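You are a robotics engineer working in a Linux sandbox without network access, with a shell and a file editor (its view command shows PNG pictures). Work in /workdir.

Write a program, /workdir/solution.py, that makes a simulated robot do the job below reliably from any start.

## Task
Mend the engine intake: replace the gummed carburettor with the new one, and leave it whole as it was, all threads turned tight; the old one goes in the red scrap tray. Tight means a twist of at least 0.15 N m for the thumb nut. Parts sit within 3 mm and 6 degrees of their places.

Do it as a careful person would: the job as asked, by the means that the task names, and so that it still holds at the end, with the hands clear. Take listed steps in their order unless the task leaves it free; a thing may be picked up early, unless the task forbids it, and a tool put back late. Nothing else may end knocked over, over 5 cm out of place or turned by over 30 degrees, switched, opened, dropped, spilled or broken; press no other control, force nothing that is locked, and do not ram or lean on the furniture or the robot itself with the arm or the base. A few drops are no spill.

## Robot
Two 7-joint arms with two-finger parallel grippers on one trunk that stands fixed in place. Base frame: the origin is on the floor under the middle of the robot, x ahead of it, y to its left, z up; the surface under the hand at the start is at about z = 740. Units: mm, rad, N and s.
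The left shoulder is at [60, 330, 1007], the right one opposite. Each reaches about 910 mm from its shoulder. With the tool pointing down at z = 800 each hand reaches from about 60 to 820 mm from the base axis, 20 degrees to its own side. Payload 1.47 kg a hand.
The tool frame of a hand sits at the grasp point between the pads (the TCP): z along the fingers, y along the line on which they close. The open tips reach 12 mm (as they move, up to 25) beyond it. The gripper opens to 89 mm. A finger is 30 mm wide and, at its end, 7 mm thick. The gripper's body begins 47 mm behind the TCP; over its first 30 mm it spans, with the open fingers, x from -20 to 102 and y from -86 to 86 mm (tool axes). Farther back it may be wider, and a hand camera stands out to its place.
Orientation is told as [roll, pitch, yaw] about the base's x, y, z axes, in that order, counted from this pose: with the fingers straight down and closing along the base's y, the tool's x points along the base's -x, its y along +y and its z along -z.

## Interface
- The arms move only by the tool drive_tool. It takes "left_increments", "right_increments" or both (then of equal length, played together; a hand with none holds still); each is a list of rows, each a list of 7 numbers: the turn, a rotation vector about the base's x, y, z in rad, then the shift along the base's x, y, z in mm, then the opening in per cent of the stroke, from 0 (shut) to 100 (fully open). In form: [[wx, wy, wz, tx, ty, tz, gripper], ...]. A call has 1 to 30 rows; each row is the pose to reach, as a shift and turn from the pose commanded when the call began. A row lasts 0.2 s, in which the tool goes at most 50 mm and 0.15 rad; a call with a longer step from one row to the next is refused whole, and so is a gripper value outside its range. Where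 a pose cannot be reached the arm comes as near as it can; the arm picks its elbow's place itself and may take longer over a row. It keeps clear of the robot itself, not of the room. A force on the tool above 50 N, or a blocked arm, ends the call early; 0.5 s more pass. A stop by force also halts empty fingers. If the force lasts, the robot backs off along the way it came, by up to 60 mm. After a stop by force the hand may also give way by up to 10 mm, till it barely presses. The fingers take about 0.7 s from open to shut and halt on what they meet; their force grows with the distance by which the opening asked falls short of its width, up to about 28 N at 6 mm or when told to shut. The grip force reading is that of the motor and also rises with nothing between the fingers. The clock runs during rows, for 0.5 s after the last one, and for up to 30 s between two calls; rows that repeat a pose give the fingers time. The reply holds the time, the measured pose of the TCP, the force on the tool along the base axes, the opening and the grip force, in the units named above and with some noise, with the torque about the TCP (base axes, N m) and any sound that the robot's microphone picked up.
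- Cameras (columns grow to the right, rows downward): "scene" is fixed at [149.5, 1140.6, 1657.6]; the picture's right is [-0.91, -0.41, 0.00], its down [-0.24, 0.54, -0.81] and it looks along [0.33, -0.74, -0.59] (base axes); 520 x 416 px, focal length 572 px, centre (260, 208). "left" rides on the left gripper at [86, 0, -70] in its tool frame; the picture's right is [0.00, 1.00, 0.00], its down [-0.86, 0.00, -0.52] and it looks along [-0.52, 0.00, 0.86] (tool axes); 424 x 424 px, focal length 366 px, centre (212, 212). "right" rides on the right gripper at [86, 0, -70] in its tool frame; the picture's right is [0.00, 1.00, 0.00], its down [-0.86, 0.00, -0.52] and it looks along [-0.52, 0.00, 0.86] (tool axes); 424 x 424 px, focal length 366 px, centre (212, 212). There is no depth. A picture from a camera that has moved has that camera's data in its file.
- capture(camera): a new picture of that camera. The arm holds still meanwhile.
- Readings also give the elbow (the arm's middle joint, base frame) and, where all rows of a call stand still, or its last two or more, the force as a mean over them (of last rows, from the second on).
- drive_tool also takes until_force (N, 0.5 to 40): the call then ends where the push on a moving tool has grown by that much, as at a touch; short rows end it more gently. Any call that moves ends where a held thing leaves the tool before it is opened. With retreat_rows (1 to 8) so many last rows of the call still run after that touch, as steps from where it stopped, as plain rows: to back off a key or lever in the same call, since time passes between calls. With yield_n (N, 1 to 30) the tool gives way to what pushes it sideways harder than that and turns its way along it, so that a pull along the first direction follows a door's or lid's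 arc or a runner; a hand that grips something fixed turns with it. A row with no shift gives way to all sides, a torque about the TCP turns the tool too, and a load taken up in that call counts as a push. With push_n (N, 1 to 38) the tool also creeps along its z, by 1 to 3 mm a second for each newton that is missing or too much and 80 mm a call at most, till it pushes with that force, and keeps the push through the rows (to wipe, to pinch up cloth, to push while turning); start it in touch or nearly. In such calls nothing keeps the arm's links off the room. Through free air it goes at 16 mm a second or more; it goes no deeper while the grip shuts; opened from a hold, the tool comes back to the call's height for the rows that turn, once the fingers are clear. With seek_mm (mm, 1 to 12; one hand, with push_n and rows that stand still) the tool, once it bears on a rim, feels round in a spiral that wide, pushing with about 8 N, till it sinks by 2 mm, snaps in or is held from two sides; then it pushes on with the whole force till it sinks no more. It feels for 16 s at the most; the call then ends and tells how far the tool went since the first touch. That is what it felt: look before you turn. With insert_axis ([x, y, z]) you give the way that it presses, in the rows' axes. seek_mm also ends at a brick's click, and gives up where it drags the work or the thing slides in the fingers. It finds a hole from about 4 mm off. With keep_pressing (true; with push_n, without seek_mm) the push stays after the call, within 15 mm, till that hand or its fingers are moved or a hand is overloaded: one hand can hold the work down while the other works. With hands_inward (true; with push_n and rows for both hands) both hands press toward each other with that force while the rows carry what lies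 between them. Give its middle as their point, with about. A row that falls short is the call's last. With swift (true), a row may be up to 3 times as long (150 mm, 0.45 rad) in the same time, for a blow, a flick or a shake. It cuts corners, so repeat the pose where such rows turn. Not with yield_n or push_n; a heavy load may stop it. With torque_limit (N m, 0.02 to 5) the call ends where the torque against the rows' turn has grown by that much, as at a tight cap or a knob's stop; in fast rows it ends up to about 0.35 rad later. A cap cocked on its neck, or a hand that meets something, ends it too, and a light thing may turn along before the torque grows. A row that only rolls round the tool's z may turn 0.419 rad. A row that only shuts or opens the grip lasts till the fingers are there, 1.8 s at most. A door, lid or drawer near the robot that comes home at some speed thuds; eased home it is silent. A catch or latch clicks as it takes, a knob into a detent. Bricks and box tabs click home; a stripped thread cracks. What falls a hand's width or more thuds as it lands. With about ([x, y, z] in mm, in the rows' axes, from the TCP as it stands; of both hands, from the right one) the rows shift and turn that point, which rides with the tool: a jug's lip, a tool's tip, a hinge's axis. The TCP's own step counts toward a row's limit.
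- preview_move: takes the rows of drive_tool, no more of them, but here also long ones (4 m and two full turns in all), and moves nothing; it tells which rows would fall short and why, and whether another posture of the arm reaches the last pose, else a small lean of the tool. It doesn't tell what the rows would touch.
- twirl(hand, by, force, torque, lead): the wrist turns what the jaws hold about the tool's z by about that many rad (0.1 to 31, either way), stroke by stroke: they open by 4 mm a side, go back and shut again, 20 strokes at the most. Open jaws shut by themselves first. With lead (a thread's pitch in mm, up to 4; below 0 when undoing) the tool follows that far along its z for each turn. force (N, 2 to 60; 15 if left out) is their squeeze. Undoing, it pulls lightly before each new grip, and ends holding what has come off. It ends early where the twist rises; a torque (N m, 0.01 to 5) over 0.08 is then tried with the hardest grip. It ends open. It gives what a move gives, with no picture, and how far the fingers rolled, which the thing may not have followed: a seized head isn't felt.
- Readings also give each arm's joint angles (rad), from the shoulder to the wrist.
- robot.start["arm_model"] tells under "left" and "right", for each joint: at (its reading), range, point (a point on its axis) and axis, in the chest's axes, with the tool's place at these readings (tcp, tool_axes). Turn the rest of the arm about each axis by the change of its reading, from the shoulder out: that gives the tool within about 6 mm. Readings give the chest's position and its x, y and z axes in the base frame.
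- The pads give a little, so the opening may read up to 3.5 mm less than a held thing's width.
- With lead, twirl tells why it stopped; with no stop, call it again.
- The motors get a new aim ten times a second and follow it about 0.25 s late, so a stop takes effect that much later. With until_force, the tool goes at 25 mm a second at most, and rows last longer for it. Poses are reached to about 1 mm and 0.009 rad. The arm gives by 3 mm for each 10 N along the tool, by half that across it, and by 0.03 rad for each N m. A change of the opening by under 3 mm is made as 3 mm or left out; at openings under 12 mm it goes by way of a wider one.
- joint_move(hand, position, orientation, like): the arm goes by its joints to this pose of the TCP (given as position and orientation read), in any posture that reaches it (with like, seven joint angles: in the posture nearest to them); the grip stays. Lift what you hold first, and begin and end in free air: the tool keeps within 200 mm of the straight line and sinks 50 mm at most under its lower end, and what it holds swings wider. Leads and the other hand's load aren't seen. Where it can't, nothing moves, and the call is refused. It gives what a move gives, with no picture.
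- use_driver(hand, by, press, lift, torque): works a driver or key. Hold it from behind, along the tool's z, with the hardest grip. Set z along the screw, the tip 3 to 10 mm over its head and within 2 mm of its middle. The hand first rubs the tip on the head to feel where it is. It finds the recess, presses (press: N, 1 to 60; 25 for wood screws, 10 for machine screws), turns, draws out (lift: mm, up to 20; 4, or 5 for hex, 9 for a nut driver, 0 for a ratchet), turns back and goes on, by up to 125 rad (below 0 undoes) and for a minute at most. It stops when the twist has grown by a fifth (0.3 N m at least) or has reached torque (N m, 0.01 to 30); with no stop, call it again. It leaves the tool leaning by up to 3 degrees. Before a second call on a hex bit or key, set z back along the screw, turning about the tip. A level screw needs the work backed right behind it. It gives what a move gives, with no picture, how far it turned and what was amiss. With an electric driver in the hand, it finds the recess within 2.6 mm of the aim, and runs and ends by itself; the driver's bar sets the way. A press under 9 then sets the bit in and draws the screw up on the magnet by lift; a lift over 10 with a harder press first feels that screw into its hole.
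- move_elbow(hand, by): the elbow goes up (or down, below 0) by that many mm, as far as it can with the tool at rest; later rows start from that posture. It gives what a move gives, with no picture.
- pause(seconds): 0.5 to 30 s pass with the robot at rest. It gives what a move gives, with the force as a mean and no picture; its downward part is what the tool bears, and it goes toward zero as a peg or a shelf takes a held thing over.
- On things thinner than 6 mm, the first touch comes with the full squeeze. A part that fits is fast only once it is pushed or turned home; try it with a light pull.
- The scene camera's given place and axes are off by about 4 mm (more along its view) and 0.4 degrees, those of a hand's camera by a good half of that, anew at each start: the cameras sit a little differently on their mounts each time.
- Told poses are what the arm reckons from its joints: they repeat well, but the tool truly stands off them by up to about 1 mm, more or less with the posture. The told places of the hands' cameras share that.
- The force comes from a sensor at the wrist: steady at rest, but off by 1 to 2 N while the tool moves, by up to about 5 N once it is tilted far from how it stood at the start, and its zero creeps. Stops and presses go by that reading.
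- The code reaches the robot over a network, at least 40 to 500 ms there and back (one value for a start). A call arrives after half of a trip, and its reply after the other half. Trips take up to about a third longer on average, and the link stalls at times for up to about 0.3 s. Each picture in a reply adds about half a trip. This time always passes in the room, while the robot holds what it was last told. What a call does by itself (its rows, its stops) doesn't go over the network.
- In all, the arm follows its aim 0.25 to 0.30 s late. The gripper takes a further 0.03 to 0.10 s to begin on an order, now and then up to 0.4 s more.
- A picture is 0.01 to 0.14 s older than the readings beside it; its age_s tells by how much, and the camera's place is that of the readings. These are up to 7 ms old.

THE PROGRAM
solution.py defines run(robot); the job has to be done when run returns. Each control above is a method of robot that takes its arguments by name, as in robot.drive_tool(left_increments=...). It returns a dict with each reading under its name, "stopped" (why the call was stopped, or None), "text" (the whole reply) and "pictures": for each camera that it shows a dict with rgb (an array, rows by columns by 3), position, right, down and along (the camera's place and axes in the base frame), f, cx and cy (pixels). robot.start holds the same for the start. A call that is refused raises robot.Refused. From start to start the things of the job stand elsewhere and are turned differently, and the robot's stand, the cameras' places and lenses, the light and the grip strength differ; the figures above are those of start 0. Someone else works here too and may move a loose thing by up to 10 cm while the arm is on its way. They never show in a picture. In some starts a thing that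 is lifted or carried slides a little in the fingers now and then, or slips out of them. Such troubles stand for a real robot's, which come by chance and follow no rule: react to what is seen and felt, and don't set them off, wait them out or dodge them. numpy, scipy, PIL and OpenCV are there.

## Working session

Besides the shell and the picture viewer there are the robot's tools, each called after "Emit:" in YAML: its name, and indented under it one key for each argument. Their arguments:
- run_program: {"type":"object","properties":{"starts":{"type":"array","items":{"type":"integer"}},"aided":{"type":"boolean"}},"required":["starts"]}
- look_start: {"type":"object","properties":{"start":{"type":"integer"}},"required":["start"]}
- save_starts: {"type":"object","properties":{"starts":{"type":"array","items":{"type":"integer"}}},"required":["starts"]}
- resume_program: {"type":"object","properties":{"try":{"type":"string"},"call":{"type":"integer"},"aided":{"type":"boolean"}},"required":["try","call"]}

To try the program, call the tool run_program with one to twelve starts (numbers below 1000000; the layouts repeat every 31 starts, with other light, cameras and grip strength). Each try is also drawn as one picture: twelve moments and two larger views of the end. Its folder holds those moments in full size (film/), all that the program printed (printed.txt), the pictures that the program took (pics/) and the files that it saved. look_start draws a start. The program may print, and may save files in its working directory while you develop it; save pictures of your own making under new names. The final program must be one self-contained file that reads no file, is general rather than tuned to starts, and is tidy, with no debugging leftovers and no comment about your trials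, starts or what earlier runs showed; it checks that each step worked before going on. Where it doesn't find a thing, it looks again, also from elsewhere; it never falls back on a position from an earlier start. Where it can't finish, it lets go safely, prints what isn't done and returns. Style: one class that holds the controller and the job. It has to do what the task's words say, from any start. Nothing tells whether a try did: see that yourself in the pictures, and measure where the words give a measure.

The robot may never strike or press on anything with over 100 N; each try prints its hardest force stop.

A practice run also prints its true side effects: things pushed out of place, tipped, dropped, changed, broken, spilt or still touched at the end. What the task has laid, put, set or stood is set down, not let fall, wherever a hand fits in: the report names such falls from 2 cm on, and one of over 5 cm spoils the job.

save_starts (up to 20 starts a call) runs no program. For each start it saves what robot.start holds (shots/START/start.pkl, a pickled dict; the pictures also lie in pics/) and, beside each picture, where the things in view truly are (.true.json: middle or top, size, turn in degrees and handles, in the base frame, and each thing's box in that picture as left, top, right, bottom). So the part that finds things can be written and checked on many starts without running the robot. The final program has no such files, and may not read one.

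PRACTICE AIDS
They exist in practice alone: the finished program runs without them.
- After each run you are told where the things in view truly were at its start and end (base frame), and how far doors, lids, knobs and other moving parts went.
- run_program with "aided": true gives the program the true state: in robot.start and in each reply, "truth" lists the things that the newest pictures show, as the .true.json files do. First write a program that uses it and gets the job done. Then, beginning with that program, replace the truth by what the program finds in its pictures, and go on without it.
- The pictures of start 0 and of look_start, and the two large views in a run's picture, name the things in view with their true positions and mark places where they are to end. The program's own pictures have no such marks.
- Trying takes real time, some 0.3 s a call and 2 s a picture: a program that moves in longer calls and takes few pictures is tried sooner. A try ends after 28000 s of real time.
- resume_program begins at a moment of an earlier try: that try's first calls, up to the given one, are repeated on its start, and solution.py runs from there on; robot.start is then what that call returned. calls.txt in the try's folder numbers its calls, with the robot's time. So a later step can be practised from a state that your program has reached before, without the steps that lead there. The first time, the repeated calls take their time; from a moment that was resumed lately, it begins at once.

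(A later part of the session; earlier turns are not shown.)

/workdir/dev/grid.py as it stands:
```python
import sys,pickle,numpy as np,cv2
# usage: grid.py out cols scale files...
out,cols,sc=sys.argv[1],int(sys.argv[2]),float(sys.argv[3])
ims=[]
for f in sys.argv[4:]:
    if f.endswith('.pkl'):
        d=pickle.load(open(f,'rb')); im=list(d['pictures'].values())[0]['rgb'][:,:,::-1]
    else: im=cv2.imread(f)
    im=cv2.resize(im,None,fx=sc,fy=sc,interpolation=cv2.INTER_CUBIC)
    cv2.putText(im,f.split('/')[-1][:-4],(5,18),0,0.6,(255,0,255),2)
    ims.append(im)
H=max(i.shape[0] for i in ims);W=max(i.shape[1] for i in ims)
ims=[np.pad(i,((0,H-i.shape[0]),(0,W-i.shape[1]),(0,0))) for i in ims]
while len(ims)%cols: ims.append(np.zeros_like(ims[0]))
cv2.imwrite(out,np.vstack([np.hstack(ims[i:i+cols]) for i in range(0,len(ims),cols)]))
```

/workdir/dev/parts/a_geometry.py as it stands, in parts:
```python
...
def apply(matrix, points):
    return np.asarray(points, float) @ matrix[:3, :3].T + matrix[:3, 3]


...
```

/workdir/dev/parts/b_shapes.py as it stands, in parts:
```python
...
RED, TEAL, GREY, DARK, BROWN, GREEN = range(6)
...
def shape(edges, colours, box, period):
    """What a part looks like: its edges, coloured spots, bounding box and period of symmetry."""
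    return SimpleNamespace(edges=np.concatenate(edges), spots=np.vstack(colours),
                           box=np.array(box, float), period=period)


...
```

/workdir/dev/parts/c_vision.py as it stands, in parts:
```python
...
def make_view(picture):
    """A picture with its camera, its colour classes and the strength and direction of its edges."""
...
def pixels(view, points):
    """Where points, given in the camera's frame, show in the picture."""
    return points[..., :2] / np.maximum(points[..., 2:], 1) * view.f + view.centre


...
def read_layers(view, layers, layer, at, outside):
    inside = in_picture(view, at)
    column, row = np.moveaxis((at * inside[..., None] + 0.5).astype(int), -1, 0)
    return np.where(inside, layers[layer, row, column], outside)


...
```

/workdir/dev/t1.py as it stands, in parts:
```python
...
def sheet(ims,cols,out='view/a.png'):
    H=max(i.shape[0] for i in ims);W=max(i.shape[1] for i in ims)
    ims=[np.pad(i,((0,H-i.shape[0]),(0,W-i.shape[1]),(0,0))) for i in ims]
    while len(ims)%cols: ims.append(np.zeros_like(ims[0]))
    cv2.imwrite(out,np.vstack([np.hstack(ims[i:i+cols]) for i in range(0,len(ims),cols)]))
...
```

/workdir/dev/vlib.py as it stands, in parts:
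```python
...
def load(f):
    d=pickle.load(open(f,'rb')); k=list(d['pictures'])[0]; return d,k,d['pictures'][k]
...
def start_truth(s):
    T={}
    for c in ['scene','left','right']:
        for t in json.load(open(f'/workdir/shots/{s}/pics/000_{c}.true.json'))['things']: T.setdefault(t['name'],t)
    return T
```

View /workdir/start0/pics/000_scene.png

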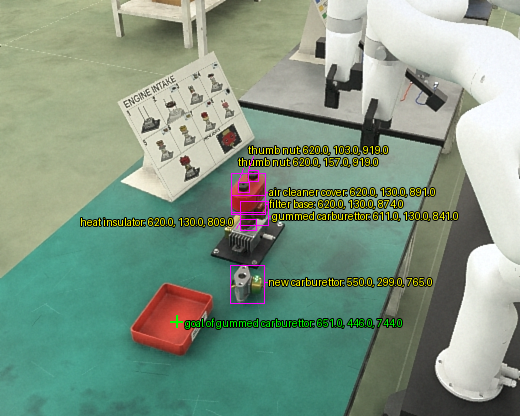

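```bash
cd /workdir; python3 -c "
import sys; sys.path.insert(0,'dev')
from vlib import *
import pickle
S=pickle.load(open('shots/0/start.pkl','rb'))
for k,v in S.items():
    if k not in('pictures','text'): print(k,v)
for s in range(31):
    T=start_truth(s)
    print(s,[(n[:10],[round(x) for x in t.get('centre',t.get('top'))[:2]],round(t['yaw'])) for n,t in T.items() if n in('air cleaner cover','new carburettor','red scrap tray') or 'leaf' in n or 'card' in n])
print(start_truth(0).keys())
for n,t in start_truth(0).items(): print(t)
"

```

```text
stopped None
time_s 0.0
left_position [320.3, 225.5, 1160.6]
left_orientation [0.002, 0.0, 0.0]
left_force [0.0, 0.0, 0.0]
left_wrist_torque [0.0, 0.0, 0.0]
left_grip_width 88.9
left_grasp_force 0.0
left_joint angles [1.173, -0.71, -0.442, 2.002, -0.291, 1.792, -2.377]
left_elbow [21.0, 482.1, 1259.9]
right_position [462.4, -18.8, 1107.0]
right_orientation [0.0, 0.0, -0.002]
right_force [0.0, 0.0, 0.0]
right_wrist_torque [0.0, 0.0, 0.0]
right_grip_width 88.9
right_grasp_force 0.0
right_joint angles [0.452, 0.122, 0.229, 1.496, -0.028, 1.527, -2.463]
right_elbow [132.9, -282.0, 1292.0]
chest position [-0.2, 0.1, 1007.0]
chest axes [[1.0, -0.0002, 0.0], [0.0002, 1.0, 0.0], [0.0, 0.0, 1.0]]
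arm_model {'left': {'at': [1.17373, -0.71087, -0.44157, 2.00242, -0.2913, 1.79228, -2.37731], 'range': [[-3.05433, 3.05433], [-2.02458, 2.05949], [-3.05433, 3.05433], [-0.05236, 3.15905], [-3.05433, 3.05433], [-1.65806, 3.10669], [-3.05433, 3.05433]], 'point': [[60.0, 330.0, 0.0], [60.0, 330.0, 0.0], [-13.9, 506.3, 222.0], [20.7, 481.8, 253.0], [265.4, 277.7, 400.4], [265.4, 277.7, 400.4], [320.3, 225.3, 303.3]], 'axis': [[0.0, 0.0, -1.0], [0.9222, 0.3867, 0.0], [0.2524, -0.6018, -0.7578], [0.7085, 0.6483, -0.2788], [-0.7041, 0.6755, -0.2188], [0.6921, 0.7218, 0.0014], [-0.0003, -0.0017, 1.0]], 'slides': [False, False, False, False, False, False, False], 'tcp': [320.4, 225.5, 153.5], 'tool_axes': [[-1.0, 0.0, -0.0003], [0.0, 1.0, 0.0017], [0.0003, 0.0017, -1.0]]}, 'right': {'at': [0.45117, 0.12217, 0.22777, 1.49645, -0.0281, 1.52629, -2.46231], 'range': [[-3.05433, 3.05433], [-2.02458, 2.05949], [-3.05433, 3.05433], [-0.05236, 3.15905], [-3.05433, 3.05433], [-1.65806, 3.10669], [-3.05433, 3.05433]], 'point': [[60.0, -330.0, 0.0], [60.0, -330.0, 0.0], [92.1, -314.4, 290.8], [132.6, -281.6, 284.6], [403.0, -66.3, 346.7], [403.0, -66.3, 346.7], [462.2, -18.7, 249.7]], 'axis': [[0.0, 0.0, 1.0], [-0.4361, 0.8999, 0.0], [0.1096, 0.0531, 0.9926], [-0.6265, 0.7789, 0.0275], [0.7776, 0.6271, -0.0447], [-0.6278, 0.7784, -0.0005], [0.0002, -0.0005, -1.0]], 'slides': [False, False, False, False, False, False, False], 'tcp': [462.2, -18.8, 99.9], 'tool_axes': [[-1.0, 0.0007, -0.0002], [0.0007, 1.0, -0.0005], [0.0002, -0.0005, -1.0]]}}
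0 [('new carbur', [550, 299], -73), ('air cleane', [620, 130], -90), ('red scrap ', [651, 446], -87)]
1 [('new carbur', [745, -101], -60), ('air cleane', [670, -220], -90), ('red scrap ', [642, 172], -95)]
2 [('new carbur', [446, -95], 172), ('air cleane', [570, -120], -90), ('red scrap ', [687, 135], -88)]
3 [('new carbur', [872, 111], 167), ('air cleane', [680, 270], 90), ('red scrap ', [607, -106], 99), ('leaflet', [424, 550], 92)]
4 [('new carbur', [715, 77], 137), ('air cleane', [670, -120], -90), ('red scrap ', [723, 243], -58)]
5 [('new carbur', [639, 71], 20), ('air cleane', [670, -120], -90), ('red scrap ', [650, 280], -73)]
6 [('new carbur', [565, -26], 72), ('air cleane', [670, -120], -90), ('red scrap ', [549, 182], -108)]
7 [('new carbur', [755, 88], -85), ('air cleane', [670, -120], -90), ('red scrap ', [577, 124], 102)]
8 [('new carbur', [675, 215], 92), ('air cleane', [570, 80], -90), ('red scrap ', [439, 452], -107)]
9 [('new carbur', [596, 174], 70), ('air cleane', [570, -20], -90), ('red scrap ', [529, 368], -123)]
10 [('new carbur', [723, -4], 115), ('air cleane', [620, -170], -90), ('red scrap ', [517, 138], -86)]
11 [('new carbur', [775, 13], 99), ('air cleane', [670, -220], -90), ('red scrap ', [620, 161], -56)]
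12 [('new carbur', [641, 26], 29), ('air cleane', [570, -120], -90), ('red scrap ', [638, 269], -126)]
13 [('new carbur', [707, 9], 153), ('air cleane', [670, -120], -90), ('red scrap ', [509, 72], -92)]
14 [('new carbur', [640, 40], -83), ('air cleane', [570, -120], -90), ('red scrap ', [432, 254], -63)]
15 [('new carbur', [469, 44], -14), ('air cleane', [570, -20], -90), ('red scrap ', [596, 325], -116)]
16 [('new carbur', [568, -76], -116), ('air cleane', [670, -120], -90), ('red scrap ', [583, 193], -104)]
17 [('new carbur', [512, 127], 67), ('air cleane', [570, -20], -90), ('red scrap ', [495, 355], -123)]
18 [('new carbur', [535, 108], 73), ('air cleane', [570, -20], -90), ('red scrap ', [510, 265], -94)]
19 [('new carbur', [597, 258], 53), ('air cleane', [570, 80], -90), ('red scrap ', [592, 453], -109)]
20 [('new carbur', [709, 229], -30), ('air cleane', [570, 80], -90), ('red scrap ', [436, 361], -60)]
21 [('new carbur', [516, 247], -87), ('air cleane', [620, 130], -90), ('red scrap ', [747, 377], -123)]
22 [('new carbur', [540, 357], -26), ('air cleane', [570, 180], -90), ('red scrap ', [429, 523], -80)]
23 [('new carbur', [443, -37], 98), ('air cleane', [570, -120], -90), ('red scrap ', [540, 117], -91)]
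24 [('new carbur', [700, 103], -11), ('air cleane', [620, -70], -90), ('red scrap ', [543, 302], -61)]
25 [('new carbur', [781, 246], 95), ('air cleane', [620, 130], -90), ('red scrap ', [590, 480], -91)]
26 [('new carbur', [471, 105], 139), ('air cleane', [570, 80], -90), ('red scrap ', [364, 320], 178)]
27 [('new carbur', [582, 137], -122), ('air cleane', [570, -20], -90), ('red scrap ', [509, 300], -125)]
28 [('new carbur', [499, 97], 31), ('air cleane', [620, -70], -90), ('red scrap ', [627, 282], -69)]
29 [('new carbur', [806, -20], 43), ('air cleane', [670, -120], -90), ('red scrap ', [711, 158], -77)]
30 [('new carbur', [628, 73], 37), ('air cleane', [620, -70], -90), ('red scrap ', [684, 308], -95)]
dict_keys(['heat insulator', 'new carburettor', 'filter base', 'air cleaner cover', 'thumb nut', 'gummed carburettor', 'red scrap tray'])
{'name': 'heat insulator', 'centre': [620.0, 130.0, 809.0], 'size': [72.0, 36.0, 14.0], 'yaw': -90.0, 'tilt': 0, 'foot_top_z': [802.0, 816.0], 'box': [240, 219, 256, 230]}
{'name': 'new carburettor', 'centre': [550.0, 299.0, 765.0], 'size': [72.0, 68.0, 50.0], 'yaw': -73.0, 'tilt': 0, 'foot_top_z': [740.0, 790.0], 'box': [230, 265, 264, 303]}
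{'name': 'filter base', 'centre': [620.0, 130.0, 874.0], 'size': [113.0, 59.0, 17.0], 'yaw': -90.0, 'tilt': 0, 'foot_top_z': [866.0, 883.0], 'box': [231, 195, 265, 214]}
{'name': 'air cleaner cover', 'centre': [620.0, 130.0, 891.0], 'size': [113.0, 59.0, 38.0], 'yaw': -90.0, 'tilt': 0, 'foot_top_z': [871.0, 910.0], 'box': [231, 173, 265, 212]}
{'name': 'thumb nut', 'centre': [620.0, 157.0, 919.0], 'size': [25.0, 25.0, 18.0], 'yaw': -90.0, 'tilt': 0, 'foot_top_z': [910.0, 928.0], 'box': [238, 182, 249, 192]}
{'name': 'gummed carburettor', 'centre': [611.0, 130.0, 841.0], 'size': [72.0, 68.0, 50.0], 'yaw': -90.0, 'tilt': 0, 'foot_top_z': [816.0, 866.0], 'box': [240, 201, 268, 225]}
{'name': 'red scrap tray', 'top': [651.0, 446.0, 744.0], 'size': [138.0, 108.0], 'yaw': -87.0}
```

```bash
cd /workdir; cat > dev/t6.py <<'E'
import sys; sys.path.insert(0,'/workdir/dev')
from t1 import *
G=np.stack(np.meshgrid(np.arange(200,951,10),np.arange(-700,701,10),indexing='ij'),-1)
ims=[]
for s in (3,6,10,18,22,29):
    P=[pickle.load(open(f'shots/{s}/start.pkl','rb'))['pictures']['scene']]+[load(f'runs/013_start{s}/e{i}.pkl')[2] for i in (1,2,3)]
    bare=np.zeros(G.shape[:2],bool); one=None
    for p in P:
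        v=make_view(p); seen=apply(inv(v.pose),np.dstack([G,np.full(G.shape[:2],740)]))
        bare|=(read_layers(v,v.colours,TEAL,pixels(v,seen),0)>0)
        if one is None: one=bare.copy()
    b=cv2.morphologyEx(bare.astype('u1'),cv2.MORPH_CLOSE,np.ones((4,4)))
    d=cv2.distanceTransform(np.pad(b,1),cv2.DIST_L2,5)[1:-1,1:-1]*10
    im=np.dstack([bare*120+one*100,np.clip(d*1.5,0,255),(d>=120)*255]).astype('u1')[::-1,::-1]
    ims.append(cv2.resize(im,None,fx=4,fy=4,interpolation=cv2.INTER_NEAREST))
sheet(ims,2)
E
python3 dev/t6.py; python3 dev/grid.py view/b.png 3 1.2 runs/013_start22/e1.pkl runs/013_start22/e2.pkl runs/013_start22/e3.pkl runs/010_start0/a0.pkl runs/009_start0/b3.pkl runs/013_start22/s0.pkl
```

```text
(no output)
```

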